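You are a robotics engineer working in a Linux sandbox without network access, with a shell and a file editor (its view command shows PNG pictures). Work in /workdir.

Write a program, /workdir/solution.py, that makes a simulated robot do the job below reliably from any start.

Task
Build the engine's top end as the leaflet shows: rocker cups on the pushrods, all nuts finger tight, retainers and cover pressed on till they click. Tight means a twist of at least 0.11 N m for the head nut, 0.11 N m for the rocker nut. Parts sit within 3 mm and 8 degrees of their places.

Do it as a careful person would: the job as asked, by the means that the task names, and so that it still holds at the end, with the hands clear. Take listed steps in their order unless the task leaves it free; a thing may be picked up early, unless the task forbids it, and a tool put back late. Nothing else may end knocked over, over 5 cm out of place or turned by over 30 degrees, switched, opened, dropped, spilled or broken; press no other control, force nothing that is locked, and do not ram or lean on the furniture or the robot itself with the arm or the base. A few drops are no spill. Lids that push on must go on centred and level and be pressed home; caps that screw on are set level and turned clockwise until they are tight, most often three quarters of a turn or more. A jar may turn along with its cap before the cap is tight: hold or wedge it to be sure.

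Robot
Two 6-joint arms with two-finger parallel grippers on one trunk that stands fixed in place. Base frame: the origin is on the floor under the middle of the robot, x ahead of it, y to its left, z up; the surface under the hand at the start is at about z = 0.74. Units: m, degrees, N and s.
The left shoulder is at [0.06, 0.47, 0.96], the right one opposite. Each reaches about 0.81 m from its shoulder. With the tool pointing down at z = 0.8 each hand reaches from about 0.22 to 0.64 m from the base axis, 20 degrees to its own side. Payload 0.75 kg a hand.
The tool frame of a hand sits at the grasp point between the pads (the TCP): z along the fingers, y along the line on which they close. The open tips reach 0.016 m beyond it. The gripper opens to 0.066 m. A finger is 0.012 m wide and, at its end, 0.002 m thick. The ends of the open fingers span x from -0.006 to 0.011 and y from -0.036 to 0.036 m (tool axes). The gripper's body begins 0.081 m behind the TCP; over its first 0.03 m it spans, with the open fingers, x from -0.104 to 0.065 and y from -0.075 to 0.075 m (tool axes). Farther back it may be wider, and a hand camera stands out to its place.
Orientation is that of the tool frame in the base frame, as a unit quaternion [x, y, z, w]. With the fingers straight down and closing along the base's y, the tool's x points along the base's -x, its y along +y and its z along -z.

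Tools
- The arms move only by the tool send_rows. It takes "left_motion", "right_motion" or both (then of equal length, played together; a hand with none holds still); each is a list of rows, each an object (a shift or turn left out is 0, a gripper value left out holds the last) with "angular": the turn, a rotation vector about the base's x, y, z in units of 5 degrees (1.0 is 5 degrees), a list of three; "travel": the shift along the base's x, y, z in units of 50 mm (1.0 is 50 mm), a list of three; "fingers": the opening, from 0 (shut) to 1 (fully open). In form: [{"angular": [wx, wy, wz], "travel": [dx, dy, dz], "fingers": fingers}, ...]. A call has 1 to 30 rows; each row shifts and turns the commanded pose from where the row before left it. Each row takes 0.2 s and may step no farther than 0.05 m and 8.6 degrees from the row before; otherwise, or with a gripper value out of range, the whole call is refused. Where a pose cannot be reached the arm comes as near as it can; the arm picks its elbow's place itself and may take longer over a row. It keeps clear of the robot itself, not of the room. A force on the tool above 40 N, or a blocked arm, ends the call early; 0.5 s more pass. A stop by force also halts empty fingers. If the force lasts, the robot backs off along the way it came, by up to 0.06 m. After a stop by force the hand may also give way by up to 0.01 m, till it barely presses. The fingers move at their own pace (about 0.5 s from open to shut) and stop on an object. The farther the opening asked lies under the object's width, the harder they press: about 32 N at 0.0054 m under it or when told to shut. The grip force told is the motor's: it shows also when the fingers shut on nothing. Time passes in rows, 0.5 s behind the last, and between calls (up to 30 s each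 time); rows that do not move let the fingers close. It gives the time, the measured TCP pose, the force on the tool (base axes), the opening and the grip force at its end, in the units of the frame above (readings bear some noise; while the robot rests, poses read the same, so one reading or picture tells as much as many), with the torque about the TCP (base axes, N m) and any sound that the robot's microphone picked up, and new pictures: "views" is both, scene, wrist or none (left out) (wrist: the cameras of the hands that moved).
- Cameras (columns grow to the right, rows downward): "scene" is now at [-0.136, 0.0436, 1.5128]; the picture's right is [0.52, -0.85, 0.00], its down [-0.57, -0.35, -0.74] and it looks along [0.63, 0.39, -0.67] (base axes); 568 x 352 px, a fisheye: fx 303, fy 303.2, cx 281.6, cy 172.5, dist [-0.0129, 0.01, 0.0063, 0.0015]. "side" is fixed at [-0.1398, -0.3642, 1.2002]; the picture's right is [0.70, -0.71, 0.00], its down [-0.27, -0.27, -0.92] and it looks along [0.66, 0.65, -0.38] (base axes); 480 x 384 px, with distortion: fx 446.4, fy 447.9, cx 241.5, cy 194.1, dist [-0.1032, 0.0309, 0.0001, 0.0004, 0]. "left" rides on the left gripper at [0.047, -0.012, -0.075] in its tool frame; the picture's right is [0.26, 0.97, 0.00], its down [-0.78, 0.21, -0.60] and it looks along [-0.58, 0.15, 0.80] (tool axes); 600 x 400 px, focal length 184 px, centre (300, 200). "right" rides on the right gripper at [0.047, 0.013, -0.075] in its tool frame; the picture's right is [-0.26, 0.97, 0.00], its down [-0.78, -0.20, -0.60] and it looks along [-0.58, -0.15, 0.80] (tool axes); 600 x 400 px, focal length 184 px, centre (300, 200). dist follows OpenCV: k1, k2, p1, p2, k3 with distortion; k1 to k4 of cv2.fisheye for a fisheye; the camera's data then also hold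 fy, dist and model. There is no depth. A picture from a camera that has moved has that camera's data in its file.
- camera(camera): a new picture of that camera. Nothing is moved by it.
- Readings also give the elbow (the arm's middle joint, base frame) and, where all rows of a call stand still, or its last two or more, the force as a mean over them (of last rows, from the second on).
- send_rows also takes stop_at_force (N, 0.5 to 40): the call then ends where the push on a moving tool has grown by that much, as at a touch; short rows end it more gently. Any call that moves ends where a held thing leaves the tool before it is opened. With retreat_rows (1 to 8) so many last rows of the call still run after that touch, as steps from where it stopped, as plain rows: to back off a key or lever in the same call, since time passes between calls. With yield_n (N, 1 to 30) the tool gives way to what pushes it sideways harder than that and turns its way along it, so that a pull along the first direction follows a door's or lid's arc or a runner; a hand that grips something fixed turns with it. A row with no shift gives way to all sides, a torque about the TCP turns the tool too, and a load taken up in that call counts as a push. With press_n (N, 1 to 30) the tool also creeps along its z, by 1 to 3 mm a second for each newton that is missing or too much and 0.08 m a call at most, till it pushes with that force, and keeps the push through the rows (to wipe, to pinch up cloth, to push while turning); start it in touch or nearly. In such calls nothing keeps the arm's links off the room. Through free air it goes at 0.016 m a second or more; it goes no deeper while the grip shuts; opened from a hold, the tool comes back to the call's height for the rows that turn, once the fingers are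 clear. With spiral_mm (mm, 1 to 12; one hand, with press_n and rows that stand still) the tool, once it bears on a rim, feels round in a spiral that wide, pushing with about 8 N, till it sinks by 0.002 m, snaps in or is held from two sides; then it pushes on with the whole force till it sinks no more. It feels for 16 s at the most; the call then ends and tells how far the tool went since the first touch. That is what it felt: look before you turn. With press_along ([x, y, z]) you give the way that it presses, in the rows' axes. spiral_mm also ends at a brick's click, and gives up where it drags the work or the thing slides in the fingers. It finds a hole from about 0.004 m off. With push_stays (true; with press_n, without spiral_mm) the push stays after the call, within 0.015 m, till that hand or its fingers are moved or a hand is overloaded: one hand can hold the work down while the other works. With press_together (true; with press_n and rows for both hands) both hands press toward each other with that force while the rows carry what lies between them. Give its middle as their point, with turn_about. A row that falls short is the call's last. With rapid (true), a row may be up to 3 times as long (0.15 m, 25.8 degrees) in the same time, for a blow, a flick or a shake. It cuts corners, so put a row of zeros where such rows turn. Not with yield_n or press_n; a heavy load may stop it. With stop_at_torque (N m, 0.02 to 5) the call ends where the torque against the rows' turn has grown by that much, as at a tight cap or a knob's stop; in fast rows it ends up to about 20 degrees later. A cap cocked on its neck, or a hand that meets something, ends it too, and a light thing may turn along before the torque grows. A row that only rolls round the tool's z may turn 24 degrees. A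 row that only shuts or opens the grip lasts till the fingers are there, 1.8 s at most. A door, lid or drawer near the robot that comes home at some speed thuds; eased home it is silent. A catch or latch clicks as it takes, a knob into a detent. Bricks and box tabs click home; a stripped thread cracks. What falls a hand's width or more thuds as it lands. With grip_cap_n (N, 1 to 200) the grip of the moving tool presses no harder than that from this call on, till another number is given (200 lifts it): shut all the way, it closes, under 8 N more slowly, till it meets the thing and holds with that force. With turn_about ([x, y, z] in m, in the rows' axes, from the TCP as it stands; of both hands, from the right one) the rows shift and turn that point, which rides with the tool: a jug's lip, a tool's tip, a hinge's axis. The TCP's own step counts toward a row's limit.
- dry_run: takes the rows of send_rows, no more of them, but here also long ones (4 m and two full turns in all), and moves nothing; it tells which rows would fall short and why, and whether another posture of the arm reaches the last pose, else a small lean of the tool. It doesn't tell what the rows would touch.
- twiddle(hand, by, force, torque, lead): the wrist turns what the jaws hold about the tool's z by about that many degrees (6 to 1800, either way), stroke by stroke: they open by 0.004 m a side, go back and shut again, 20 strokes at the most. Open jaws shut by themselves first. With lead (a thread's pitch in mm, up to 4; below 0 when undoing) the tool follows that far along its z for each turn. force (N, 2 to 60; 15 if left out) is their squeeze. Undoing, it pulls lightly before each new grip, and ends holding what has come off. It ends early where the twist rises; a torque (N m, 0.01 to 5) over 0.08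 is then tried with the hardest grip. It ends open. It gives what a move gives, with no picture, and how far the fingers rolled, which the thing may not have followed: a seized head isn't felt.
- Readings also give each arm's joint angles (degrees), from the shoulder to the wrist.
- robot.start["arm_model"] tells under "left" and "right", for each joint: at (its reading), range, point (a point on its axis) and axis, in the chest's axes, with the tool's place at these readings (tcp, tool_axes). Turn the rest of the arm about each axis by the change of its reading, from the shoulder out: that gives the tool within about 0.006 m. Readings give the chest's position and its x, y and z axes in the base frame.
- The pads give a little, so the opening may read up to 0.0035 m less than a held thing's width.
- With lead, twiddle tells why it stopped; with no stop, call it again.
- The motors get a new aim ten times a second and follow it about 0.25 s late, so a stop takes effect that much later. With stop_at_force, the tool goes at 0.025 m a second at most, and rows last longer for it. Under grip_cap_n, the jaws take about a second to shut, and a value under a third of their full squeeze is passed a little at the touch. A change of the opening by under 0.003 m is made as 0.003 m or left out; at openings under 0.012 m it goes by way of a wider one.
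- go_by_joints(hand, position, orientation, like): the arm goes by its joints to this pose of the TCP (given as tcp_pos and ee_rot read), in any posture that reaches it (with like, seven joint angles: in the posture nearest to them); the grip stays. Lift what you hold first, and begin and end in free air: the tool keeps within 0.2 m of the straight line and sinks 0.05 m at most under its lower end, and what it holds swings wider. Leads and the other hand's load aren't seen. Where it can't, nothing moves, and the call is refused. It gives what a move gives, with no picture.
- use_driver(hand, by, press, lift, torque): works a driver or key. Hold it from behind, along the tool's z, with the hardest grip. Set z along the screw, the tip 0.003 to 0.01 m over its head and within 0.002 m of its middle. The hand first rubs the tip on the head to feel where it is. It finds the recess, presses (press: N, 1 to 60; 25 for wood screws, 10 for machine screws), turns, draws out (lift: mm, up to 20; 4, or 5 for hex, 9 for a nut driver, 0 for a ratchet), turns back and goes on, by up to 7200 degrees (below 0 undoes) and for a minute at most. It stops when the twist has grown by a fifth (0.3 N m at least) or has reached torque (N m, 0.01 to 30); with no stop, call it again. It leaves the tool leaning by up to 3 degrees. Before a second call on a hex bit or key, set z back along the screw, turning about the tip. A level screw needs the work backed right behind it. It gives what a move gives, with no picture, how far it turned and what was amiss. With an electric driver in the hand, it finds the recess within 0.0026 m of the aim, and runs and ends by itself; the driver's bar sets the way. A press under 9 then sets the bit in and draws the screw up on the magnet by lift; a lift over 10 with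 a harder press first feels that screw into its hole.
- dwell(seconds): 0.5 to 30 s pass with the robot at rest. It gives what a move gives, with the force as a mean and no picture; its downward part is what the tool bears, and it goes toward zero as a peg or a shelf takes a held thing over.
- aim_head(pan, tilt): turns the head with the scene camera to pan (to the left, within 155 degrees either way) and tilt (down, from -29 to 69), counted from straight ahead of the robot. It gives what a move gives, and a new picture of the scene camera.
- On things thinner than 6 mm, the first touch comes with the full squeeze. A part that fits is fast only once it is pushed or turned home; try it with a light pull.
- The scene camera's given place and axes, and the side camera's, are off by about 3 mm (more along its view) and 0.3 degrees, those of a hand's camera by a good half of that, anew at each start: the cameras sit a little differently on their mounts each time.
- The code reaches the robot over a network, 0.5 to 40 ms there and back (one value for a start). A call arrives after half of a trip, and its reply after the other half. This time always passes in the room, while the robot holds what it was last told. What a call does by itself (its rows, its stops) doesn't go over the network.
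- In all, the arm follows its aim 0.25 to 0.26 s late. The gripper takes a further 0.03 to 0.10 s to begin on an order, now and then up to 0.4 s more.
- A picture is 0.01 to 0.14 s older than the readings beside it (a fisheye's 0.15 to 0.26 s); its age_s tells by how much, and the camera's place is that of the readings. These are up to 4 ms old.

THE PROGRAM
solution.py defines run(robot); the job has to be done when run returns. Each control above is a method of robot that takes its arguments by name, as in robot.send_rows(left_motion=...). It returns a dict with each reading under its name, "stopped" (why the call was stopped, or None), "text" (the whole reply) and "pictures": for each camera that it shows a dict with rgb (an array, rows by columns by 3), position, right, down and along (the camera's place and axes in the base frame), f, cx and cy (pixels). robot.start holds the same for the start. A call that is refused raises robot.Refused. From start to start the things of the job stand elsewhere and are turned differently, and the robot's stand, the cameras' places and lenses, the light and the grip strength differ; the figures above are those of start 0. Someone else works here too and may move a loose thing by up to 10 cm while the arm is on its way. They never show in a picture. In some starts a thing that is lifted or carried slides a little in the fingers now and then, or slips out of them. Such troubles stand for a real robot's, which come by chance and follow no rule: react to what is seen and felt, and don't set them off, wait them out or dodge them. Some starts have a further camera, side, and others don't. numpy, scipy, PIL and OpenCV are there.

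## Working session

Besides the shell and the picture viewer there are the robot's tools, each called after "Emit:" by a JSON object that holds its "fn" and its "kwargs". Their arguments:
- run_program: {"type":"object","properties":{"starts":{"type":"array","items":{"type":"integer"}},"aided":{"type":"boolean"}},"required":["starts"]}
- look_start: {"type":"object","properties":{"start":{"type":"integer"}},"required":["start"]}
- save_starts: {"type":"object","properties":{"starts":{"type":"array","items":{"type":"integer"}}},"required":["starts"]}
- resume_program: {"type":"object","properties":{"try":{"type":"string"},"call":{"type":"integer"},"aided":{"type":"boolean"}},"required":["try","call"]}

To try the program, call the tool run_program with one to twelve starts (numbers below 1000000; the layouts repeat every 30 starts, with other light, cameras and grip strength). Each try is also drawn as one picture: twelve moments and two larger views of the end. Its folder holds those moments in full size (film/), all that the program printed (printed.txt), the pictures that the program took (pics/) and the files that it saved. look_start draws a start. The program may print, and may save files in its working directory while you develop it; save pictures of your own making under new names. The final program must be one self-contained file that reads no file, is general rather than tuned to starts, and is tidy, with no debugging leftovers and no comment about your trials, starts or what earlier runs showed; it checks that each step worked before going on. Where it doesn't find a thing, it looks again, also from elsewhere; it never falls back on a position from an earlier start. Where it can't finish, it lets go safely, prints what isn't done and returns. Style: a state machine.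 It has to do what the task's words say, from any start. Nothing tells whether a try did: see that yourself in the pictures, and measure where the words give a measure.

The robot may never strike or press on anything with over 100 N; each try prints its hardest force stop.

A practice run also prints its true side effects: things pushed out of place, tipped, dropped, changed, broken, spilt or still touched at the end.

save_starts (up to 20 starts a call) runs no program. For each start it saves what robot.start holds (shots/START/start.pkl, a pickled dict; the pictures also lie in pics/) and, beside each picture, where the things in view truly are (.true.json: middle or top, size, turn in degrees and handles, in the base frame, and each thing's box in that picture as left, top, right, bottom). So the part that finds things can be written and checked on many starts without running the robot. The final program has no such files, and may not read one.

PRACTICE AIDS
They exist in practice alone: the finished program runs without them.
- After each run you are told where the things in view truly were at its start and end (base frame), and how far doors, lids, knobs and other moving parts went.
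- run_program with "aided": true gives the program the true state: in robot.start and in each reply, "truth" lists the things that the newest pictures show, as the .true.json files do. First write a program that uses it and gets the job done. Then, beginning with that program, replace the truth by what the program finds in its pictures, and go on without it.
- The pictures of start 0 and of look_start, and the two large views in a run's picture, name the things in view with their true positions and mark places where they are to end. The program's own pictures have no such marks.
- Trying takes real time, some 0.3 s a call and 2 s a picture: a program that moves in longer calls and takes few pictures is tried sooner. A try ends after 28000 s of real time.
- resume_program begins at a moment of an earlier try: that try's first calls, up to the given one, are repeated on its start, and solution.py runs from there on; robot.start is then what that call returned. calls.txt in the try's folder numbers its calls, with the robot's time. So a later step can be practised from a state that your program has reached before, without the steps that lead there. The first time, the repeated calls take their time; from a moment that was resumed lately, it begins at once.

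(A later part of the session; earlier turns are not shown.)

```bash
cd /workdir; wc -l src/*.py dev/*.py; cat src/a_math.py src/b_shape.py src/c_parts.py
```

```text
    92 src/a_math.py
   125 src/b_shape.py
   200 src/c_parts.py
   197 src/d_vision.py
   170 src/e_arm.py
   210 src/f_world.py
    74 src/g_find.py
   178 src/h_hand.py
   115 src/i_survey.py
    64 src/j_plan.py
   399 src/k_work.py
     7 dev/ba1.py
    20 dev/ba2.py
    64 dev/ba3.py
    14 dev/draw.py
    51 dev/ex.py
    46 dev/g.py
    98 dev/h.py
    30 dev/kin.py
    13 dev/lg.py
    24 dev/lint.py
    13 dev/mont.py
    20 dev/ov.py
    99 dev/par.py
    16 dev/plot.py
    37 dev/rec.py
    27 dev/t1.py
    12 dev/t10.py
    30 dev/t2.py
    21 dev/t3.py
     6 dev/t4.py
    37 dev/t5.py
    18 dev/t6.py
    23 dev/t7.py
     5 dev/t8.py
    18 dev/t9.py
     9 dev/tr.py
     7 dev/v.py
    25 dev/x1.py
    16 dev/x10.py
    12 dev/x11.py
    19 dev/x12.py
    18 dev/x2.py
    29 dev/x3.py
    26 dev/x4.py
    10 dev/x5.py
    22 dev/x6.py
    14 dev/x7.py
    15 dev/x8.py
    17 dev/x9.py
  2812 total
import math

import cv2
import numpy as np
from scipy.spatial.transform import Rotation

# ------------------------------------------------------------------ poses (mm, radians)

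DEG = math.pi / 180
UP = np.array([0.0, 0.0, 1.0])
norm = np.linalg.norm


def unit(v):
    return np.asarray(v, float) / (norm(v) + 1e-12)


def spin(vector):
    return cv2.Rodrigues(np.asarray(vector, float))[0]


def spin_vector(matrix):
    return Rotation.from_matrix(matrix).as_rotvec()


def frame(origin=(0, 0, 0), axes=np.eye(3)):
    pose = np.eye(4)
    pose[:3, :3], pose[:3, 3] = axes, origin
    return pose


def flat(x=0.0, y=0.0, z=0.0, yaw=0.0):
    return frame((x, y, z), spin((0, 0, yaw)))


def inverse(pose):
    return frame(-pose[:3, :3].T @ pose[:3, 3], pose[:3, :3].T)


def carry(pose, points):
    return np.asarray(points, float) @ pose[:3, :3].T + pose[:3, 3]


def heading(pose):
    return math.atan2(pose[1, 0], pose[0, 0])


def wrap(angle, period=2 * math.pi):
    return (angle + period / 2) % period - period / 2


def difference(pose, other):
    """The shift and the turn, in the outer frame, that lead from other to pose."""
    return np.r_[pose[:3, 3] - other[:3, 3], spin_vector(pose[:3, :3] @ other[:3, :3].T)]


def nudged(pose, change):
    return frame(pose[:3, 3] + change[:3], spin(change[3:]) @ pose[:3, :3])


def lean(pose):
    return math.acos(min(1.0, max(-1.0, pose[2, 2])))


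def adjoint(pose):
    """Turns a motion given in a body's own frame into the same motion in the outer frame."""
    (x, y, z), axes = pose[:3, 3], pose[:3, :3]
    result = np.zeros((6, 6))
    result[:3, :3] = result[3:, 3:] = axes
    result[:3, 3:] = np.array([[0, -z, y], [z, 0, -x], [-y, x, 0]]) @ axes
    return result


def raised(pose, height):
    return frame(pose[:3, 3] + height * UP, pose[:3, :3])


def slack(shift, turn, about=np.eye(4)):
    """Columns of one-sigma motions of a body: shifts (mm) along and turns (degrees)
    round the axes of the frame `about`, which is given in the body's own frame."""
    axes, origin = about[:3, :3], about[:3, 3]
    columns = [np.r_[axes[:, i] * s, 0, 0, 0] for i, s in enumerate(np.broadcast_to(shift, 3)) if s]
    columns += [np.r_[np.cross(origin, axes[:, i]), axes[:, i]] * t * DEG
                for i, t in enumerate(np.broadcast_to(turn, 3)) if t]
    return np.array(columns).T


def moved(pose, motion):
    """The pose after a small motion given in the body's own frame."""
    half = spin(motion[3:] / 2)
    return pose @ frame(half @ motion[:3], half @ half)


# ------------------------------------------------------------------ shapes


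class Shape:
    """What a camera can see of a thing (edges, outlines of upright cylinders) and the room it fills."""

    def __init__(self):
        self.edges = np.zeros((0, 7))      # point, direction, length
        self.outlines = np.zeros((0, 6))   # point on the axis, radius, side, length
        self.boxes = []                    # pose, half sizes
        self.cylinders = []                # x, y, radius, bottom, top

    def line(self, a, b, step=3.0):
        a, b = np.array(a, float), np.array(b, float)
        length = norm(b - a)
        n = int(length / step + 0.63) or 1
        points = a + np.outer((np.arange(n) + 0.5) / n, b - a)
        self.edges = np.r_[self.edges, np.c_[points, np.tile(np.r_[unit(b - a), length / n], (n, 1))]]
        return self

    def path(self, corners, z, step=3.0):
        for a, b in zip(corners, list(corners[1:]) + [corners[0]]):
            self.line((*a, z), (*b, z), step)
        return self

    def rectangle(self, x0, x1, y0, y1, z, step=3.0):
        return self.path([(x0, y0), (x1, y0), (x1, y1), (x0, y1)], z, step)

    def ring(self, x, y, z, r, n=14):
        a = (np.arange(n) + 0.5) * 2 * math.pi / n
        c, s = np.cos(a), np.sin(a)
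        self.edges = np.r_[self.edges, np.c_[x + r * c, y + r * s, z + 0 * a, -s, c, 0 * a, 0 * a + 2 * math.pi * r / n]]
        return self

    def solid(self, x0, x1, y0, y1, z0, z1):
        self.boxes.append((flat((x0 + x1) / 2, (y0 + y1) / 2, (z0 + z1) / 2), np.array([x1 - x0, y1 - y0, z1 - z0]) / 2))
        return self

    def box(self, x0, x1, y0, y1, z0, z1, step=3.0, foot=True):
        self.solid(x0, x1, y0, y1, z0, z1).rectangle(x0, x1, y0, y1, z1, step)
        if foot:
            self.rectangle(x0, x1, y0, y1, z0, step)
        if z1 - z0 > 12:
            for x in (x0, x1):
                for y in (y0, y1):
                    self.line((x, y, z0), (x, y, z1), step)
        return self

    def rod(self, x, y, r, z0, z1, top=True, foot=False, step=2.0):
        self.cylinders.append((x, y, r, z0, z1))
        n = int((z1 - z0) / step + 0.63) or 1
        for side in (-1, 1):
            rows = [(x, y, z0 + (i + 0.5) * (z1 - z0) / n, r, side, (z1 - z0) / n) for i in range(n)]
            self.outlines = np.r_[self.outlines, rows]
        for z, wanted in ((z1, top), (z0, foot)):
            if wanted:
                self.ring(x, y, z, r, 12 if r < 5.2 else 24)
        return self

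    def add(self, other, pose=np.eye(4), seen=True):
        """Takes in another shape that stands upright at pose."""
        if seen:
            e, o = other.edges, other.outlines
            self.edges = np.r_[self.edges, np.c_[carry(pose, e[:, :3]), e[:, 3:6] @ pose[:3, :3].T, e[:, 6]]]
            self.outlines = np.r_[self.outlines, np.c_[carry(pose, o[:, :3]), o[:, 3:]]]
        self.boxes += [(pose @ p, h) for p, h in other.boxes]
        for x, y, r, z0, z1 in other.cylinders:
            x, y, z = carry(pose, (x, y, z0))
            self.cylinders.append((x, y, r, z, z + z1 - z0))
        return self

    def contour(self, eye):
        """Points, directions and lengths of all edges and outlines, as seen from eye."""
        o = self.outlines
        away = eye[:2] - o[:, :2]
        far = np.maximum(norm(away, axis=1), 1e-6)
        angle = np.arctan2(away[:, 1], away[:, 0]) + o[:, 4] * np.arccos(np.minimum(o[:, 3] / far, 1))
        points = o[:, :3] + o[:, 3:4] * np.c_[np.cos(angle), np.sin(angle), 0 * angle]
        return (np.r_[self.edges[:, :3], points], np.r_[self.edges[:, 3:6], np.tile(UP, (len(o), 1))],
                np.r_[self.edges[:, 6], o[:, 5] * (far > 1.3 * o[:, 3])])

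    def hides(self, eye, points, grow=-0.3):
        """Which of the points lie behind this shape, seen from eye."""
        hidden = np.zeros(len(points), bool)
        for pose, half in self.boxes:
            start = (eye - pose[:3, 3]) @ pose[:3, :3]
            ray = (points - eye) @ pose[:3, :3] + 1e-9
            a, b = (-half - grow - start) / ray, (half + grow - start) / ray
            enter, leave = np.minimum(a, b).max(1), np.maximum(a, b).min(1)
            hidden |= (enter < leave) & (enter < 1) & (leave > 0)
        if self.cylinders:
            x, y, r, z0, z1 = np.array(self.cylinders).T
            ray = (points - eye)[:, :, None] + 1e-9
            dx, dy = eye[0] - x, eye[1] - y
            aa = ray[:, 0] ** 2 + ray[:, 1] ** 2
            bb = (ray[:, 0] * dx + ray[:, 1] * dy) / aa
            root = np.sqrt(np.maximum(bb ** 2 - (dx ** 2 + dy ** 2 - (r + grow) ** 2) / aa, 0))
            a, b = (z0 - grow - eye[2]) / ray[:, 2], (z1 + grow - eye[2]) / ray[:, 2]
            enter, leave = np.maximum(-bb - root, np.minimum(a, b)), np.minimum(-bb + root, np.maximum(a, b))
            hidden |= ((enter < leave) & (enter < 1) & (leave > 0)).any(1)
        return hidden

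    def skin(self):
        """Points on the edges of its solids."""
        points = [np.zeros((0, 3))]
        for pose, half in self.boxes:
            grid = np.stack(np.meshgrid(*[np.linspace(-h, h, int(h / 8) + 2) for h in half]), -1).reshape(-1, 3)
            points.append(carry(pose, grid[(abs(grid) > half - 1e-6).sum(1) >= 2]))
        a = np.arange(8) * math.pi / 4
        for x, y, r, z0, z1 in self.cylinders:
            points += [np.c_[x + r * np.cos(a), y + r * np.sin(a), 0 * a + z] for z in np.linspace(z0, z1, int((z1 - z0) / 15) + 2)]
        return np.concatenate(points)

    def distance(self, points):
        """How far each point is from the shape; below zero inside it."""
        best = np.full(len(points), 1e6)
        for pose, half in self.boxes:
            d = abs((points - pose[:3, 3]) @ pose[:3, :3]) - half
            best = np.minimum(best, norm(np.maximum(d, 0), axis=1) + np.minimum(d.max(1), 0))
        for x, y, r, z0, z1 in self.cylinders:
            d = np.c_[np.hypot(points[:, 0] - x, points[:, 1] - y) - r, abs(points[:, 2] - (z0 + z1) / 2) - (z1 - z0) / 2]
            best = np.minimum(best, norm(np.maximum(d, 0), axis=1) + np.minimum(d.max(1), 0))
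        return best

# ------------------------------------------------------------------ the kit
# The engine's parts share their axes: x along the long side, y toward the pushrods, z up from the part's foot.

TABLE = 740.0
STUDS = [(-54, -43), (54, 43), (54, -43), (-54, 43)]
DOWEL_HOLES = [(-54, -10), (54, -10)]
VALVES = [(-21.2, -24.2), (21.2, -24.2)]
ROCKER_STUDS = [(-21.2, 0), (21.2, 0)]
PUSHROD_HOLES = [(-21.1, 26.3), (21.1, 26.3)]
DECK = 82.0
STUD = 41.2
HEAD = 30.3


def hexagon(radius):
    return [(radius * math.cos(i * math.pi / 3), radius * math.sin(i * math.pi / 3)) for i in range(6)]


def block_shape():
    """Its origin lies on the deck."""
    shape = Shape().solid(-62, 62, -52, 52, -75, 0).rectangle(-62, 62, -52, 52, 0, 4).ring(0, -15, 0, 28.1, 40)
    shape.solid(-68.9, 68.9, -57.8, 57.8, -63, -9.5).rectangle(-68.9, 68.9, -57.8, 57.8, -9.5, 4)
    shape.solid(-88.8, 88.8, -74.2, 74.2, -DECK, -74.9).rectangle(-88.8, 88.8, -74.2, 74.2, -74.9, 5)
    for x, y in STUDS:
        shape.rod(x, y, 3.6, 0, STUD).ring(math.copysign(79.3, x), math.copysign(64.3, y), -69.9, 4.7)
    for x, y in DOWEL_HOLES:
        shape.ring(x, y, 0, 5.2)
    for x, y in PUSHROD_HOLES:
        shape.ring(x, y, 0, 3.7)
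    return shape


def gasket_shape():
    shape = Shape().rectangle(-62, 62, -52, 52, 2).ring(0, -15, 2, 27.5, 40)
    shape.solid(-62, 62, 12.5, 52, 0, 2).solid(-62, 62, -52, -42.5, 0, 2)
    shape.solid(-62, -27.5, -52, 52, 0, 2).solid(27.5, 62, -52, 52, 0, 2)
    for holes, radius in ((STUDS, 4.7), (DOWEL_HOLES, 5.4), (PUSHROD_HOLES, 4.95)):
        for x, y in holes:
            shape.ring(x, y, 2, radius)
    return shape


def head_shape():
    top = Shape().solid(-69, 69, -58, 58, -HEAD + 2, -0.5).rectangle(-69, 69, -58, 58, -0.5, 4)
    top.solid(-62, 62, -52, 52, -HEAD, 0).solid(-11, 11, -66, -57, -27, -5)
    top.solid(-34.3, 34.3, -41, 41, 0, 5.4).rectangle(-34.3, 34.3, -41, 41, 5.4).box(-28.1, 28.1, -8, 8, 5.4, 24.2, foot=False)
    for holes, z, radius in ((STUDS, 0.3, 4.75), (DOWEL_HOLES, 0.3, 5.45), (PUSHROD_HOLES, 5.5, 3.7)):
        for x, y in holes:
            top.ring(x, y, z, radius)
    for x, y in ROCKER_STUDS:
        top.rod(x, y, 6.05, 24.2, 41.8).rod(x, y, 2.9, 41.8, 57.9)
    for x, y in VALVES:
        top.rod(x, y, 6.2, 5.4, 12.6, foot=True).rod(x, y, 2.85, 12.6, 37.5)
    return Shape().add(top, flat(z=HEAD))


def nut_shape(radius, bore, height, flange=0.0):
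    shape = Shape().path(hexagon(radius), height, 2).path(hexagon(bore), height, 2)
    shape.cylinders.append((0, 0, radius * 0.87, 0, height))
    for x, y in hexagon(radius):
        shape.line((x, y, 2 if flange else 0), (x, y, height), 2)
    return shape.ring(0, 0, 0.8, flange, 20) if flange else shape.path(hexagon(radius), 0, 2)


def rocker_shape():
    shape = Shape().ring(0, 0, 12, 3.15).ring(0, 0, 12, 7.45, 20).ring(0, 25.1, 12, 7.4, 16).ring(0, 25.1, 15, 3.9)
    for side in (-1, 1):
        for z in (0, 12):
            shape.line((side * 6.4, -6, z), (side * 3.5, -30.9, z), 2).line((side * 6.4, 6, z), (side * 6.1, 21, z), 2)
    shape.line((-3.5, -30.9, 12), (3.5, -30.9, 12), 2)
    shape.cylinders += [(0, 0, 7.4, 0, 12), (0, 25.1, 7.4, 0, 12), (0, 25.1, 3.9, 0, 15)]
    return shape.solid(-3.5, 3.5, -30.9, 0, 0, 12).solid(-4.8, 4.8, -18, 0, 0, 12).solid(-6.1, 6.1, -7, 25, 0, 12)


def tray_shape():
    """Its origin lies on the board, in the middle of the row of head nuts."""
    shape = Shape().rectangle(-120.6, 126.5, -29.4, 207, 0, 6).solid(-120.6, 126.5, -29.4, 207, -10, 0)
    return shape.box(8, 113, 159.7, 200, 0, 34.7, 4).box(-111.8, -12, 159.4, 197, 0, 7, 4, foot=False)


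def leaflet_shape():
    """Its origin lies in the middle of the lower edge; it leans back toward y."""
    shape = Shape()
    corners = [(-210, 0, 0), (210, 0, 0), (210, 145, 262), (-210, 145, 262)]
    for a, b in zip(corners, corners[1:] + corners[:1]):
        shape.line(a, b, 8)
    shape.boxes.append((frame((0, 75, 129), spin((math.atan2(262, 145), 0, 0))), np.array([210, 150, 0.5])))
    return shape


def disc(radius, z, inner=0.0):
    """Points spread over a level disc or ring."""
    i = np.arange(24)
    r = np.sqrt(inner ** 2 + (radius ** 2 - inner ** 2) * (i + 0.5) / 24)
    return np.c_[r * np.cos(2.4 * i), r * np.sin(2.4 * i), 0 * r + z]


class Kind:
    """A sort of thing: how it looks, and how the fingers take it."""

    def __init__(self, name, shape, height, period=None, rest=0.0, tints=(), width=0.0, closings=None,
                 at=(0.0, 0.0), low=0.0, pinch=(3.3, 15.0), spare=12.0, force=200, tilt=0, weight=0.0, pitch=0.0, clicks=False, rise=30.0):
        self.name, self.shape, self.height = name, shape, height
        self.skin = shape.skin()
        self.period = period and period * DEG    # the turn after which it looks the same; None if it is round
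        self.rest = rest                         # height of its origin over the table, where it is laid out
        self.tints = tints                       # colour, points that show it, weight
        self.width = width                       # between the pads
        self.closings = closings                 # headings of the line on which the fingers close; None for any
        self.at = np.array([*at, 0.0])           # the middle of the grip, seen from above
        self.low = low                           # how far over its origin the fingertips stay
        self.pinch = np.array([pinch[0], 0.0, pinch[1]])    # the point of the tool that comes over or on that middle
        self.spare = spare                       # the fingers come this much wider than the part
        self.force = force
        self.tilt = tilt                         # the best lean of the hand, in degrees
        self.weight = weight
        self.rise = rise                         # that frees it from what it stands in
        self.pitch = pitch                       # of its thread
        self.clicks = clicks                     # it is pressed on till it clicks


BLOCK = Kind("block", block_shape(), STUD, 360, DECK, [("metal", disc(50, 0), 1), ("blue", disc(95, -75, 70), 4)])
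TRAY = Kind("tray", tray_shape(), 35, 360, 10, [("wood", disc(115, 0), 1)], at=(3, 89))
LEAFLET = Kind("leaflet", leaflet_shape(), 262, 360, 0, [("paper", disc(60, 40) * (2.5, 0.3, 1), 1)])
STAND = Kind("stand", Shape().solid(-60, 60, -50, 50, -14, 6), 6, 180, 14)
GASKET = Kind("gasket", gasket_shape(), 2, 360, 14, [("copper", disc(55, 2), 1)],
              39.5, (90, 270), (0, 32.25), -3.5, (3.0, 12.0), 9.0, 14)
CYLINDER_HEAD = Kind("head", head_shape(), 89, 360, 0, [("metal", disc(60, HEAD), 1), ("table", disc(110, 0, 90), 0.5)],
                     55.5, (0, 180), (0, -1.5), HEAD + 8, (3.3, 12.0), 11.0, tilt=32, weight=7.0)
COVER = Kind("cover", Shape().box(-38, 38, -44, 44, 0, 74).rod(0, 0, 14, 74, 88.8, foot=True), 88.8, 180, 0,
             [("red", disc(40, 55), 1)], 28, low=75.5, pinch=(2.0, 10.0), spare=16.0, clicks=True)
DOWEL = Kind("dowel", Shape().rod(0, 0, 4.9, 0, 20, foot=True), 20, width=10, low=11)
HEAD_NUT = Kind("head nut", nut_shape(7.35, 4.85, 22, 8.55), 22, 60, width=13, closings=range(30, 360, 60), low=7, pinch=(0.0, 8.0), pitch=1.25)
SPRING = Kind("spring", Shape().rod(0, 0, 9.5, 0, 21, foot=True).ring(0, 0, 21, 7.7, 20), 22, width=19.5, low=9, pinch=(2.5, 10.0))
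RETAINER = Kind("retainer", Shape().rod(0, 0, 9.9, 0, 7.8, foot=True).ring(0, 0, 7.8, 3.5), 8, width=19.8, low=3.5, clicks=True)
PUSHROD = Kind("pushrod", Shape().rod(0, 0, 2.9, 0, 109, foot=True, step=3), 109, width=6, low=85, pinch=(3.0, 7.0), spare=14.0, rise=50.0)
ROCKER = Kind("rocker", rocker_shape(), 15, 360, width=14.9, closings=(0, 180), low=2.5, pinch=(3.0, 12.0), spare=11.0)
ROCKER_NUT = Kind("rocker nut", nut_shape(7.95, 3.55, 14), 14, 60, width=13.8, closings=range(30, 360, 60), low=3, pinch=(0.0, 10.0), pitch=1.0)

TRAY_PLACES = {
    DOWEL: [(-87, 180), (-37, 180)],
    HEAD_NUT: [(-87, 0), (-29, 0), (29, 0), (87, 0)],
    SPRING: [(-87, 120), (-37, 120)],
    RETAINER: [(-87, 60), (-37, 60)],
    PUSHROD: [(33, 180), (88, 180)],
    ROCKER: [(23, 90.7), (68, 90.7)],
    ROCKER_NUT: [(110, 60), (110, 120)],
}

# ------------------------------------------------------------------ the hand (tool frame)

OPEN = 66.0
TIP = 15.6
TIP_CORNERS = np.array([(-1.5, 0, TIP), (8.2, 0, TIP)])


def finger_section(z):
    """Back and front of a finger at z, and where its inner and outer face lie beyond half the gap."""
    up = TIP - z
    return -1.5 - 0.35 * up, 8.2 + 0.207 * up, 0.094 * up, 2.2 + 0.42 * up


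def finger_points(levels):
    sections = [(finger_section(z), z) for z in levels]
    return np.array([(x, y, z) for (back, front, inner, outer), z in sections
                     for x in np.linspace(back, front, 4) for y in (inner, outer)])


FINGER = finger_points((TIP, 12, 8, 4, 0, -5, -10, -16, -22, -29, -36, -44, -55))
KNUCKLE = np.array([(x, y, z) for y in (7, 17, 27) for x, z in
                    ((22, -43), (28, -45), (32, -52), (31, -59), (26, -64), (26, -70), (-27, -70), (-27, -55))], float)
BODY = np.r_[np.mgrid[-104:66:13, -75:76:15, -81:-80].reshape(3, -1).T,
             np.array([(x, y, z) for z in (-110, -150, -190) for x in (-104, -50, 10, 65) for y in (-75, 0, 75)]),
             np.array([(x, y, z) for x, z in ((35, -70), (48, -66), (62, -62), (72, -80)) for y in (-34, -12, 10)])]


def both_sides(points, gap):
    return [(points + (0, gap / 2, 0)) * (1, side, 1) for side in (-1, 1)]


def hand_points(gap):
    """Points all over the hand, and the room that each of them stands for."""
    points = np.concatenate(both_sides(FINGER, gap) + both_sides(KNUCKLE, gap) + [BODY])
    return points, np.interp(points[:, 2], (-70, -36, 0), (10, 3, 0))


def finger_shape(gap):
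    """The edges of the fingers that the hand's camera sees against the room."""
    shape = Shape()
    for side in (-1, 1):
        y = gap / 2
        shape.line((-1.5, side * y, TIP), (8.2, side * y, TIP), 1.5)
        shape.line((-1.5, side * y, TIP), (-19.2, side * (y + 4.75), -35), 2.5)
        shape.line((8.2, side * (y + 2.2), TIP), (16.0, side * (y + 18.05), -22), 2.5)
    return shape


def pointing(yaw, tilt=0.0, roll=0.0):
    """Tool axes with the fingers down, the camera looking toward yaw, and the fingers leaning that way by tilt."""
    return spin(yaw * UP) @ spin((0, -tilt, 0)) @ spin((roll, 0, 0)) @ np.diag([-1.0, 1.0, -1.0])
```

```bash
cd /workdir; cat src/d_vision.py src/e_arm.py
```

```text
# ------------------------------------------------------------------ seeing


# Log ratios against the table: red to green, brightness, blue to green; and how much they scatter.
TINTS = {
    "table": ((0.0, -0.1, 0.0), (0.06, 0.35, 0.05)),
    "copper": ((0.5, 0.0, -0.25), (0.12, 0.3, 0.09)),
    "metal": ((0.11, 0.1, 0.14), (0.07, 0.3, 0.05)),
    "wood": ((0.24, 0.38, -0.13), (0.08, 0.25, 0.07)),
    "red": ((1.0, -0.6, 0.06), (0.25, 0.4, 0.12)),
    "blue": ((-0.12, -0.25, 0.44), (0.13, 0.35, 0.12)),
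    "paper": ((0.07, 0.65, 0.16), (0.07, 0.13, 0.06)),
    "dark": ((0.2, -0.9, 0.16), (0.1, 0.3, 0.07)),
}


def sample(image, where):
    """Values of an image at an array of (column, row) places."""
    grid = np.ascontiguousarray(where, np.float32).reshape(len(where), -1, 2)
    values = cv2.remap(image, grid, None, cv2.INTER_LINEAR, borderMode=cv2.BORDER_CONSTANT)
    return values.reshape(where.shape[:-1] + image.shape[2:])


class Fit:
    """Where a shape was found: its pose in the camera's frame, and how well it fits."""

    def __init__(self, pose, offset, spread, support, length):
        self.pose = pose
        self.offset = offset      # from the guess, in sigmas
        self.spread = spread      # covariance of the offset
        self.support = support    # share of the visible outline that the picture bears out
        self.length = length      # of the visible outline, in pixels


class Picture:
    def __init__(self, data):
        self.rgb = np.asarray(data["rgb"])
        self.focal = np.array([data["f"], data.get("fy", data["f"])], float)
        self.centre = np.array([data["cx"], data["cy"]], float) - 0.5
        self.fisheye = np.array(data["dist"], float) if data.get("model") == "fisheye" else None
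        axes = Rotation.from_matrix(np.array([data["right"], data["down"], data["along"]]).T).as_matrix()
        self.pose = frame(np.array(data["position"]) * 1000, axes)
        self.free = np.zeros(self.rgb.shape[:2], np.uint8)
        self.free[2:-2, 2:-2] = 1
        self.colour = cv2.GaussianBlur(self.rgb.astype(np.float32), (0, 0), 0.6)
        self.du = cv2.Scharr(self.colour, cv2.CV_32F, 1, 0, scale=1 / 32)
        self.dv = cv2.Scharr(self.colour, cv2.CV_32F, 0, 1, scale=1 / 32)
        uu, vv, uv = (self.du ** 2).sum(2), (self.dv ** 2).sum(2), (self.du * self.dv).sum(2)
        self.faint = max(3.0, 2.5 * float(np.sqrt(np.percentile(uu + vv, 40))))
        self.grain = np.dstack([uu - vv, 2 * uv]) / (uu + vv + 4 * self.faint ** 2)[..., None]

    def project(self, points):
        z = np.maximum(points[..., 2:], 1.0)
        xy = points[..., :2] / z
        if self.fisheye is not None:
            r = np.maximum(norm(xy, axis=-1, keepdims=True), 1e-9)
            t = np.arctan(r)
            xy = xy / r * t * np.polyval(np.r_[self.fisheye[::-1], 1], t * t)
        return xy * self.focal + self.centre

    def is_free(self, pixels):
        return sample(self.free, np.round(pixels)[:, None])[:, 0] > 0

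    def cover(self, points, margin=2):
        """Takes the convex body round these points out of the picture's use."""
        corners = np.round(np.clip(self.project(points), -4000, 4000)).astype(np.int32)
        hull = cv2.convexHull(corners)
        cv2.fillConvexPoly(self.free, hull, 0)
        cv2.polylines(self.free, [hull], True, 0, 2 * margin)

    def outline(self, shape, pose, screens=(), anywhere=False):
        """The visible contour points of a shape at pose: their places, their directions, and their pixel lengths."""
        eye = inverse(pose)[:3, 3]
        points, directions, lengths = shape.contour(eye)
        seen = carry(pose, points)
        pixels = self.project(seen)
        keep = np.flatnonzero((seen[:, 2] > 15) & (lengths > 0) & (self.is_free(pixels) | anywhere))
        if len(keep):
            keep = keep[~shape.hides(eye, points[keep])]
        for screen, place in screens:
            back = inverse(place)
            keep = keep[~screen.hides(back[:3, 3], carry(back, seen[keep]), 0.8)]
        ahead = self.project(carry(pose, points[keep] + directions[keep] * 0.1))
        return points[keep], directions[keep], norm(ahead - pixels[keep], axis=1) * 10 * lengths[keep]

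    def linearise(self, pose, points, directions, motions):
        """Pixels, normals there, and how the pixels move with each of the motions."""
        pixels = self.project(carry(pose, points))
        along = self.project(carry(pose, points + directions * 0.1)) - pixels
        normals = along[:, ::-1] * (1, -1) / (norm(along, axis=1, keepdims=True) + 1e-9)
        flow = [(self.project(carry(pose, points + 1e-3 * (m[:3] + np.cross(m[3:], points)))) - pixels) * 1e3 for m in motions.T]
        return pixels, normals, np.stack(flow, 2)

    def nearest_edges(self, pixels, normals, reach):
        """For each pixel: how far along its normal the likeliest edge lies, and how clear that is (0 to 1)."""
        steps = np.arange(-reach - 0.5, reach + 0.6, 0.5)
        where = pixels[:, None] + steps[:, None] * normals[:, None]
        du, dv = sample(self.du, where), sample(self.dv, where)
        nu, nv = normals[:, 0, None, None], normals[:, 1, None, None]
        across, along = norm(du * nu + dv * nv, axis=2), norm(du * nv - dv * nu, axis=2)
        before, here, after = across[:, :-2], across[:, 1:-1], across[:, 2:]
        clear = np.maximum(here ** 2 - 3 * along[:, 1:-1] ** 2, 0) / (here ** 2 + 2 * self.faint ** 2)
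        clear *= (here >= before) & (here > after)
        place = steps[1:-1] + np.clip(0.25 * (after - before) / (2 * here - before - after + 1e-6), -0.25, 0.25)
        best = (clear * here ** 0.3 * np.exp(-(place / reach) ** 2)).argmax(1)
        rows = np.arange(len(pixels))
        return place[rows, best], clear[rows, best]

    def refine(self, shape, guess, motions, offset, screens=(), reaches=(3.0, 2.5, 2.0, 1.5)):
        """Draws the shape on to the edges near it."""
        for i, reach in enumerate(reaches):
            pose = moved(guess, motions @ offset)
            if i % 2 == 0:
                points, directions, lengths = self.outline(shape, pose, screens)
                if len(points) < 6:
                    return Fit(pose, offset, np.eye(len(offset)), 0.0, 0.0)
                share = np.minimum(lengths, 4.0)
            pixels, normals, flow = self.linearise(pose, points, directions, motions)
            slope = np.einsum("ni,nik->nk", normals, flow)
            gap, clear = self.nearest_edges(pixels, normals, reach)
            step = np.zeros(len(offset))
            for width in (0.7 * reach, 0.45 * reach, 0.35 * reach):
                weight = share * clear / (1 + ((gap - slope @ step) / width) ** 2) ** 2
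                sureness = (slope.T * weight) @ slope + np.eye(len(offset))
                step = np.linalg.solve(sureness, slope.T @ (weight * gap) - offset)
            offset = offset + step
        support = share @ (np.minimum(1.5 * clear, 1) * np.exp(-(gap - slope @ step) ** 2)) / share.sum()
        return Fit(moved(guess, motions @ offset), offset, np.linalg.inv(sureness), support, share.sum())

    def candidates(self, shape, guess, motions, screens, count):
        """Offsets, within three sigma of the guess, at which the shape's outline runs with the picture's edges."""
        points, directions, lengths = self.outline(shape, guess, screens)
        if len(points) < 6:
            return []
        pick = np.linspace(0, len(points) - 1, min(len(points), 260)).astype(int)
        share = np.minimum(lengths[pick], 4.0)
        share /= share.sum()
        pixels, normals, flow = self.linearise(guess, points[pick], directions[pick], motions)
        doubled = np.c_[normals[:, 0] ** 2 - normals[:, 1] ** 2, 2 * normals[:, 0] * normals[:, 1]] * share[:, None]
        slope = np.einsum("ni,nik->nk", normals, flow)
        sizes, ways = np.linalg.eigh((slope.T * share) @ slope)
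        sizes, ways = np.sqrt(np.maximum(sizes[::-1], 1e-9)), ways[:, ::-1]
        grain = cv2.GaussianBlur(self.grain * self.free[..., None], (0, 0), 0.8)
        beam = np.zeros((1, len(sizes)))
        for i in np.flatnonzero(sizes > 0.4):
            n = min(int(3 * sizes[i] / 1.2), 24)
            steps = np.linspace(-3, 3, 2 * n + 1) if n else np.zeros(1)
            beam = (beam[:, None] + steps[:, None] * ways[:, i]).reshape(-1, len(sizes))
            beam = beam[norm(beam, axis=1) < 3.8]
            if i:
                where = pixels + np.einsum("nik,bk->bni", flow, beam, optimize=True)
                score = (sample(grain, where) * doubled).sum((1, 2)) - 0.003 * (beam ** 2).sum(1)
                beam = beam[np.argsort(-score)[:150]]
        chosen = []
        for offset in beam:
            if len(chosen) < count and all(norm((offset - c) @ ways * sizes) > 2.2 for c in chosen):
                chosen.append(offset)
        return chosen

    def fit(self, shape, guess, motions, screens=(), count=4):
        """The best pose of a shape near a guess; motions are the one-sigma ways in which the guess may be wrong."""
        offsets = [np.zeros(motions.shape[1])] + self.candidates(shape, guess, motions, screens, count)
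        fits = [self.refine(shape, guess, motions, offset, screens) for offset in offsets]
        best = max(fits, key=lambda f: f.support - 0.003 * f.offset @ f.offset)
        return self.refine(shape, guess, motions, best.offset, screens, (2.0, 1.5))

    def tints(self, table):
        """For each colour in TINTS, how likely each pixel is to show it; table lists points that lie mostly on the table."""
        level = np.log(self.colour + 12)
        tint = level - level[..., 1:2] * (1, 0, 1)
        pixels = self.project(table)
        seen = sample(tint, pixels[self.is_free(pixels)][:, None])[:, 0]
        green = seen[:, 0] + seen[:, 2]
        tint -= np.median(seen[(green < np.percentile(green, 60)) & (seen[:, 0] < np.percentile(seen[:, 0], 50))], axis=0)
        odds = {name: np.exp(-0.5 * (((tint - middle) / width) ** 2).sum(2)) for name, (middle, width) in TINTS.items()}
        total = sum(odds.values()) + 0.02
        return {name: (value / total).astype(np.float32) for name, value in odds.items()}

    def sweep(self, shape, camera, guess, span, step, yaws):
        """For each yaw, the pose near a guess at which the shape's outline runs best with the picture's edges; the best first."""
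        shifts = np.mgrid[-span:span + 0.1:step, -span:span + 0.1:step, 0:1].reshape(3, -1).T
        grain = cv2.GaussianBlur(self.grain * self.free[..., None], (0, 0), 0.8)
        back, found = inverse(camera), []
        for yaw in yaws:
            pose = frame(guess[:3, 3], spin(yaw * UP) @ guess[:3, :3])
            points, directions, lengths = self.outline(shape, back @ pose, anywhere=True)
            if len(points) < 6:
                continue
            pick = np.linspace(0, len(points) - 1, min(len(points), 200)).astype(int)
            _, normals, _ = self.linearise(back @ pose, points[pick], directions[pick], np.eye(6)[:, :1])
            share = np.minimum(lengths[pick], 4.0)
            doubled = np.c_[normals[:, 0] ** 2 - normals[:, 1] ** 2, 2 * normals[:, 0] * normals[:, 1]] * share[:, None]
            where = self.project(carry(back @ pose, points[pick]) + (shifts @ back[:3, :3].T)[:, None])
            score = (sample(grain, where) * doubled).sum((1, 2)) / share.sum()
            found.append((score.max(), frame(pose[:3, 3] + shifts[score.argmax()], pose[:3, :3])))
        return sorted(found, key=lambda f: -f[0])
# ------------------------------------------------------------------ the arm

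MOVING = [0, 1, 3, 4, 5, 6]
WRIST = 200.0    # from the wrist's middle to the grasp point
REACH = 596.0    # from the shoulder to the wrist, short of a straight elbow


class Chain:
    """The joints of the left arm, as the robot describes them."""

    def __init__(self, start):
        model = start["arm_model"]["left"]
        chest = frame(np.array(start["chest position"]) * 1000)
        self.rest = np.radians(model["at"])[MOVING]
        self.limits = np.radians(model["range"])[MOVING]
        self.points = carry(chest, np.array(model["point"])[MOVING] * 1000)
        self.axes = np.array([unit(model["axis"][j]) for j in MOVING])
        self.tool = chest @ frame(np.array(model["tcp"]) * 1000, Rotation.from_matrix(np.array(model["tool_axes"]).T).as_matrix())
        self.shoulder = self.points[1]

    def forward(self, q):
        """The tool's pose, and the motion that each joint gives it (base frame, about the grasp point)."""
        turn, shift, points, axes = np.eye(3), np.zeros(3), np.zeros((6, 3)), np.zeros((6, 3))
        for j in range(6):
            points[j], axes[j] = turn @ self.points[j] + shift, turn @ self.axes[j]
            turn = turn @ spin(self.axes[j] * (q[j] - self.rest[j]))
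            shift = points[j] - turn @ self.points[j]
        pose = frame(shift, turn) @ self.tool
        return pose, np.c_[np.cross(axes, pose[:3, 3] - points), axes].T

    def pose(self, q):
        return self.forward(q)[0]

    def loads(self, q):
        """How hard the hand's weight turns each joint: the lever, in units of 0.3 m."""
        pose, motions = self.forward(q)
        return -(motions[2] + np.cross(motions[3:].T, -120 * pose[:3, 2])[:, 2]) / 300

    def seed(self, pose):
        """Joint angles with the elbow up that bring the tool near to pose."""
        away = pose[:3, 3] - WRIST * pose[:3, 2] - self.shoulder
        bearing = math.atan2(away[1], away[0])
        bend = math.acos(min(norm(away) / 606, 0.99))
        rise = math.atan2(away[2], norm(away[:2]))
        facing = math.atan2(-pose[0, 1], pose[1, 1])
        return np.array([-bearing, 78.7 * DEG - bend - rise, 11.3 * DEG + 2 * bend, 0, 90 * DEG + rise - bend, wrap(facing - bearing)])


class Stiction:
    """How far the aim of each joint must lead before the joint follows; learnt from every free move."""

    def __init__(self, chain):
        self.chain = chain
        self.payload = 0.0
        self.terms = np.radians([[0, 0.2, -0.3, 0, -0.1, 0],         # sag
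                                 [0, -1.0, 0, 0, -0.1, 0],           # sag by the hand's weight
                                 [0, -0.3, -0.2, -1.0, -0.7, 0],     # sag by the payload
                                 [0.15, 0.45, 0.4, 0.15, 0.3, 0.2],  # friction
                                 [0, 0.5, 0.1, 0, 0.1, 0],           # friction by the hand's weight
                                 [0, 0.1, 0.05, 0.2, 0.1, 0]]).T     # friction by the payload
        sizes = [(0.3, 0.4, 0.2 if j < 3 else 0.8, 0.2, 0.25, 0.1 if j < 3 else 0.3) for j in range(6)]
        self.spread = np.array([np.diag(np.radians(size) ** 2) for size in sizes])

    def features(self, q, ways):
        loads, torques = self.chain.loads(q), -self.payload * self.chain.forward(q)[1][2] / 1000
        return np.c_[np.ones(6), loads, torques, ways, ways * abs(loads), ways * abs(torques)]

    def lead(self, q, ways):
        return (self.features(q, ways) * self.terms).sum(1)

    def learn(self, q, ways, leads):
        self.spread += np.diag(np.radians([0.04, 0.005, 0, 0.02, 0.005, 0]) ** 2)
        for j, feature in enumerate(self.features(q, ways)):
            if ways[j]:
                gain = self.spread[j] @ feature / (feature @ self.spread[j] @ feature + (0.15 * DEG) ** 2)
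                self.terms[j] += gain * (leads[j] - feature @ self.terms[j])
                self.spread[j] -= np.outer(gain, feature @ self.spread[j])


class Arm:
    """Moves the left arm by its joint angles, leading each joint's aim through its friction."""

    def __init__(self, robot):
        self.robot = robot
        self.chain = Chain(robot.start)
        self.stiction = Stiction(self.chain)
        self.clicks = 0
        self.take(robot.start)
        self.aim = self.q.copy()
        self.owed = np.zeros(6)    # what each joint was asked for and has not yet followed

    def take(self, reply):
        """Notes a reply; the rounded joint angles are sharpened with the tool's pose."""
        q = np.radians(reply["left_joint angles"])[MOVING]
        read = frame(np.array(reply["left_tcp_pos"]) * 1000, Rotation.from_quat(reply["left_ee_rot"]).as_matrix())
        pose, motions = self.chain.forward(q)
        weights = np.r_[np.full(3, 1 / 0.06), np.full(3, 1 / (0.06 * DEG))]
        slope = np.r_[motions * weights[:, None], np.eye(6) / (0.04 * DEG)]
        self.q = q + np.linalg.lstsq(slope, np.r_[difference(read, pose) * weights, np.zeros(6)], rcond=None)[0]
        self.reply = reply
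        self.gap = reply["left_finger_gap"] * 1000
        self.clicks += any(sound in str(reply.get("heard")) for sound in ("snap", "click"))
        return reply

    def rows(self, aims):
        rows, last = [], self.chain.pose(self.aim)
        for aim in aims:
            step = difference(self.chain.pose(aim), last)
            parts = int(max(norm(step[:3]) / 46, norm(step[3:]) / (8 * DEG))) + 1
            for share in np.arange(1, parts + 1) / parts:
                pose = self.chain.pose(self.aim + share * (aim - self.aim))
                step, last = difference(pose, last), pose
                rows.append({"travel": (step[:3] / 50).tolist(), "angular": (step[3:] / (5 * DEG)).tolist()})
            self.aim = aim
        return rows

    def send(self, rows, look=False, **options):
        """Tells whether the rows ran to their end."""
        for first in range(0, len(rows), 30):
            views = "wrist" if look and first + 30 >= len(rows) else "none"
            reply = self.take(self.robot.send_rows(left_motion=rows[first:first + 30], views=views, **options))
            if reply["stopped"] or "out of reach" in reply["text"]:
                self.relax()
                return False
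        return True

    def relax(self):
        """Aims the arm where it stands, so that it presses on nothing and its aim is known."""
        self.aim, self.owed = self.q + self.stiction.lead(self.q, np.zeros(6)), np.zeros(6)
        pose = self.chain.pose(self.aim)
        self.take(self.robot.go_by_joints(hand="left", position=(pose[:3, 3] / 1000).tolist(),
                                          orientation=Rotation.from_matrix(pose[:3, :3]).as_quat().tolist(),
                                          like=np.insert(np.degrees(self.q), 2, 0.0).tolist()))

    def follow(self, path, opening=None, look=False, free=True):
        """Runs through a list of joint angles, one for each row; free says that the hand will touch nothing."""
        path, ways, aims = np.r_[[self.q], path], np.zeros(6), []
        fine = (np.ptp(path, axis=0) < 0.6 * DEG) & (self.owed * (path[-1] - path[0]) > 0)
        extra = self.owed * fine
        for q, step in zip(path[1:], np.diff(path, axis=0)):
            ways = np.where(abs(step) > 1e-5, np.sign(step), ways)
            if not aims:
                aims.append(self.q + self.stiction.lead(self.q, 0.8 * ways))
            aims.append(q + self.stiction.lead(q, ways) + extra)
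        rows = self.rows(aims) + [{}]
        if opening is not None:
            rows[len(rows) // 3]["fingers"] = opening / OPEN
        if not self.send(rows, look):
            return False
        stuck = free & (abs(self.q - path[0]) < 0.04 * DEG)
        self.owed = stuck * np.clip(extra + 0.7 * (path[-1] - self.q), -0.3 * DEG, 0.3 * DEG)
        if free:
            turned = ((self.q - path) * ways).max(0) > 0.15 * DEG
            asked = ((path[-1] - path) * ways).max(0) > 0.3 * DEG
            self.stiction.learn(self.q, ways * (turned | asked), self.aim - self.q)
        return True

    def fingers(self, opening, look=False, **options):
        self.send([{"fingers": opening / OPEN}], look, **options)

    def press(self, force, **options):
        """Pushes straight down, and lets up again."""
        self.take(self.robot.send_rows(left_motion=[{}] * 10, press_n=force, press_along=[0, 0, -1], views="none", **options))
        self.relax()

    def twiddle(self, degrees, pitch, torque):
        """Screws on what lies between the fingers. Tells how far they rolled, and whether the twist rose to the torque."""
        reply = self.take(self.robot.twiddle(hand="left", by=degrees, lead=pitch, torque=torque))
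        self.relax()
        return float(reply.get("fingers rolled", 0)), "rose to the torque" in (reply["stopped"] or "")
```

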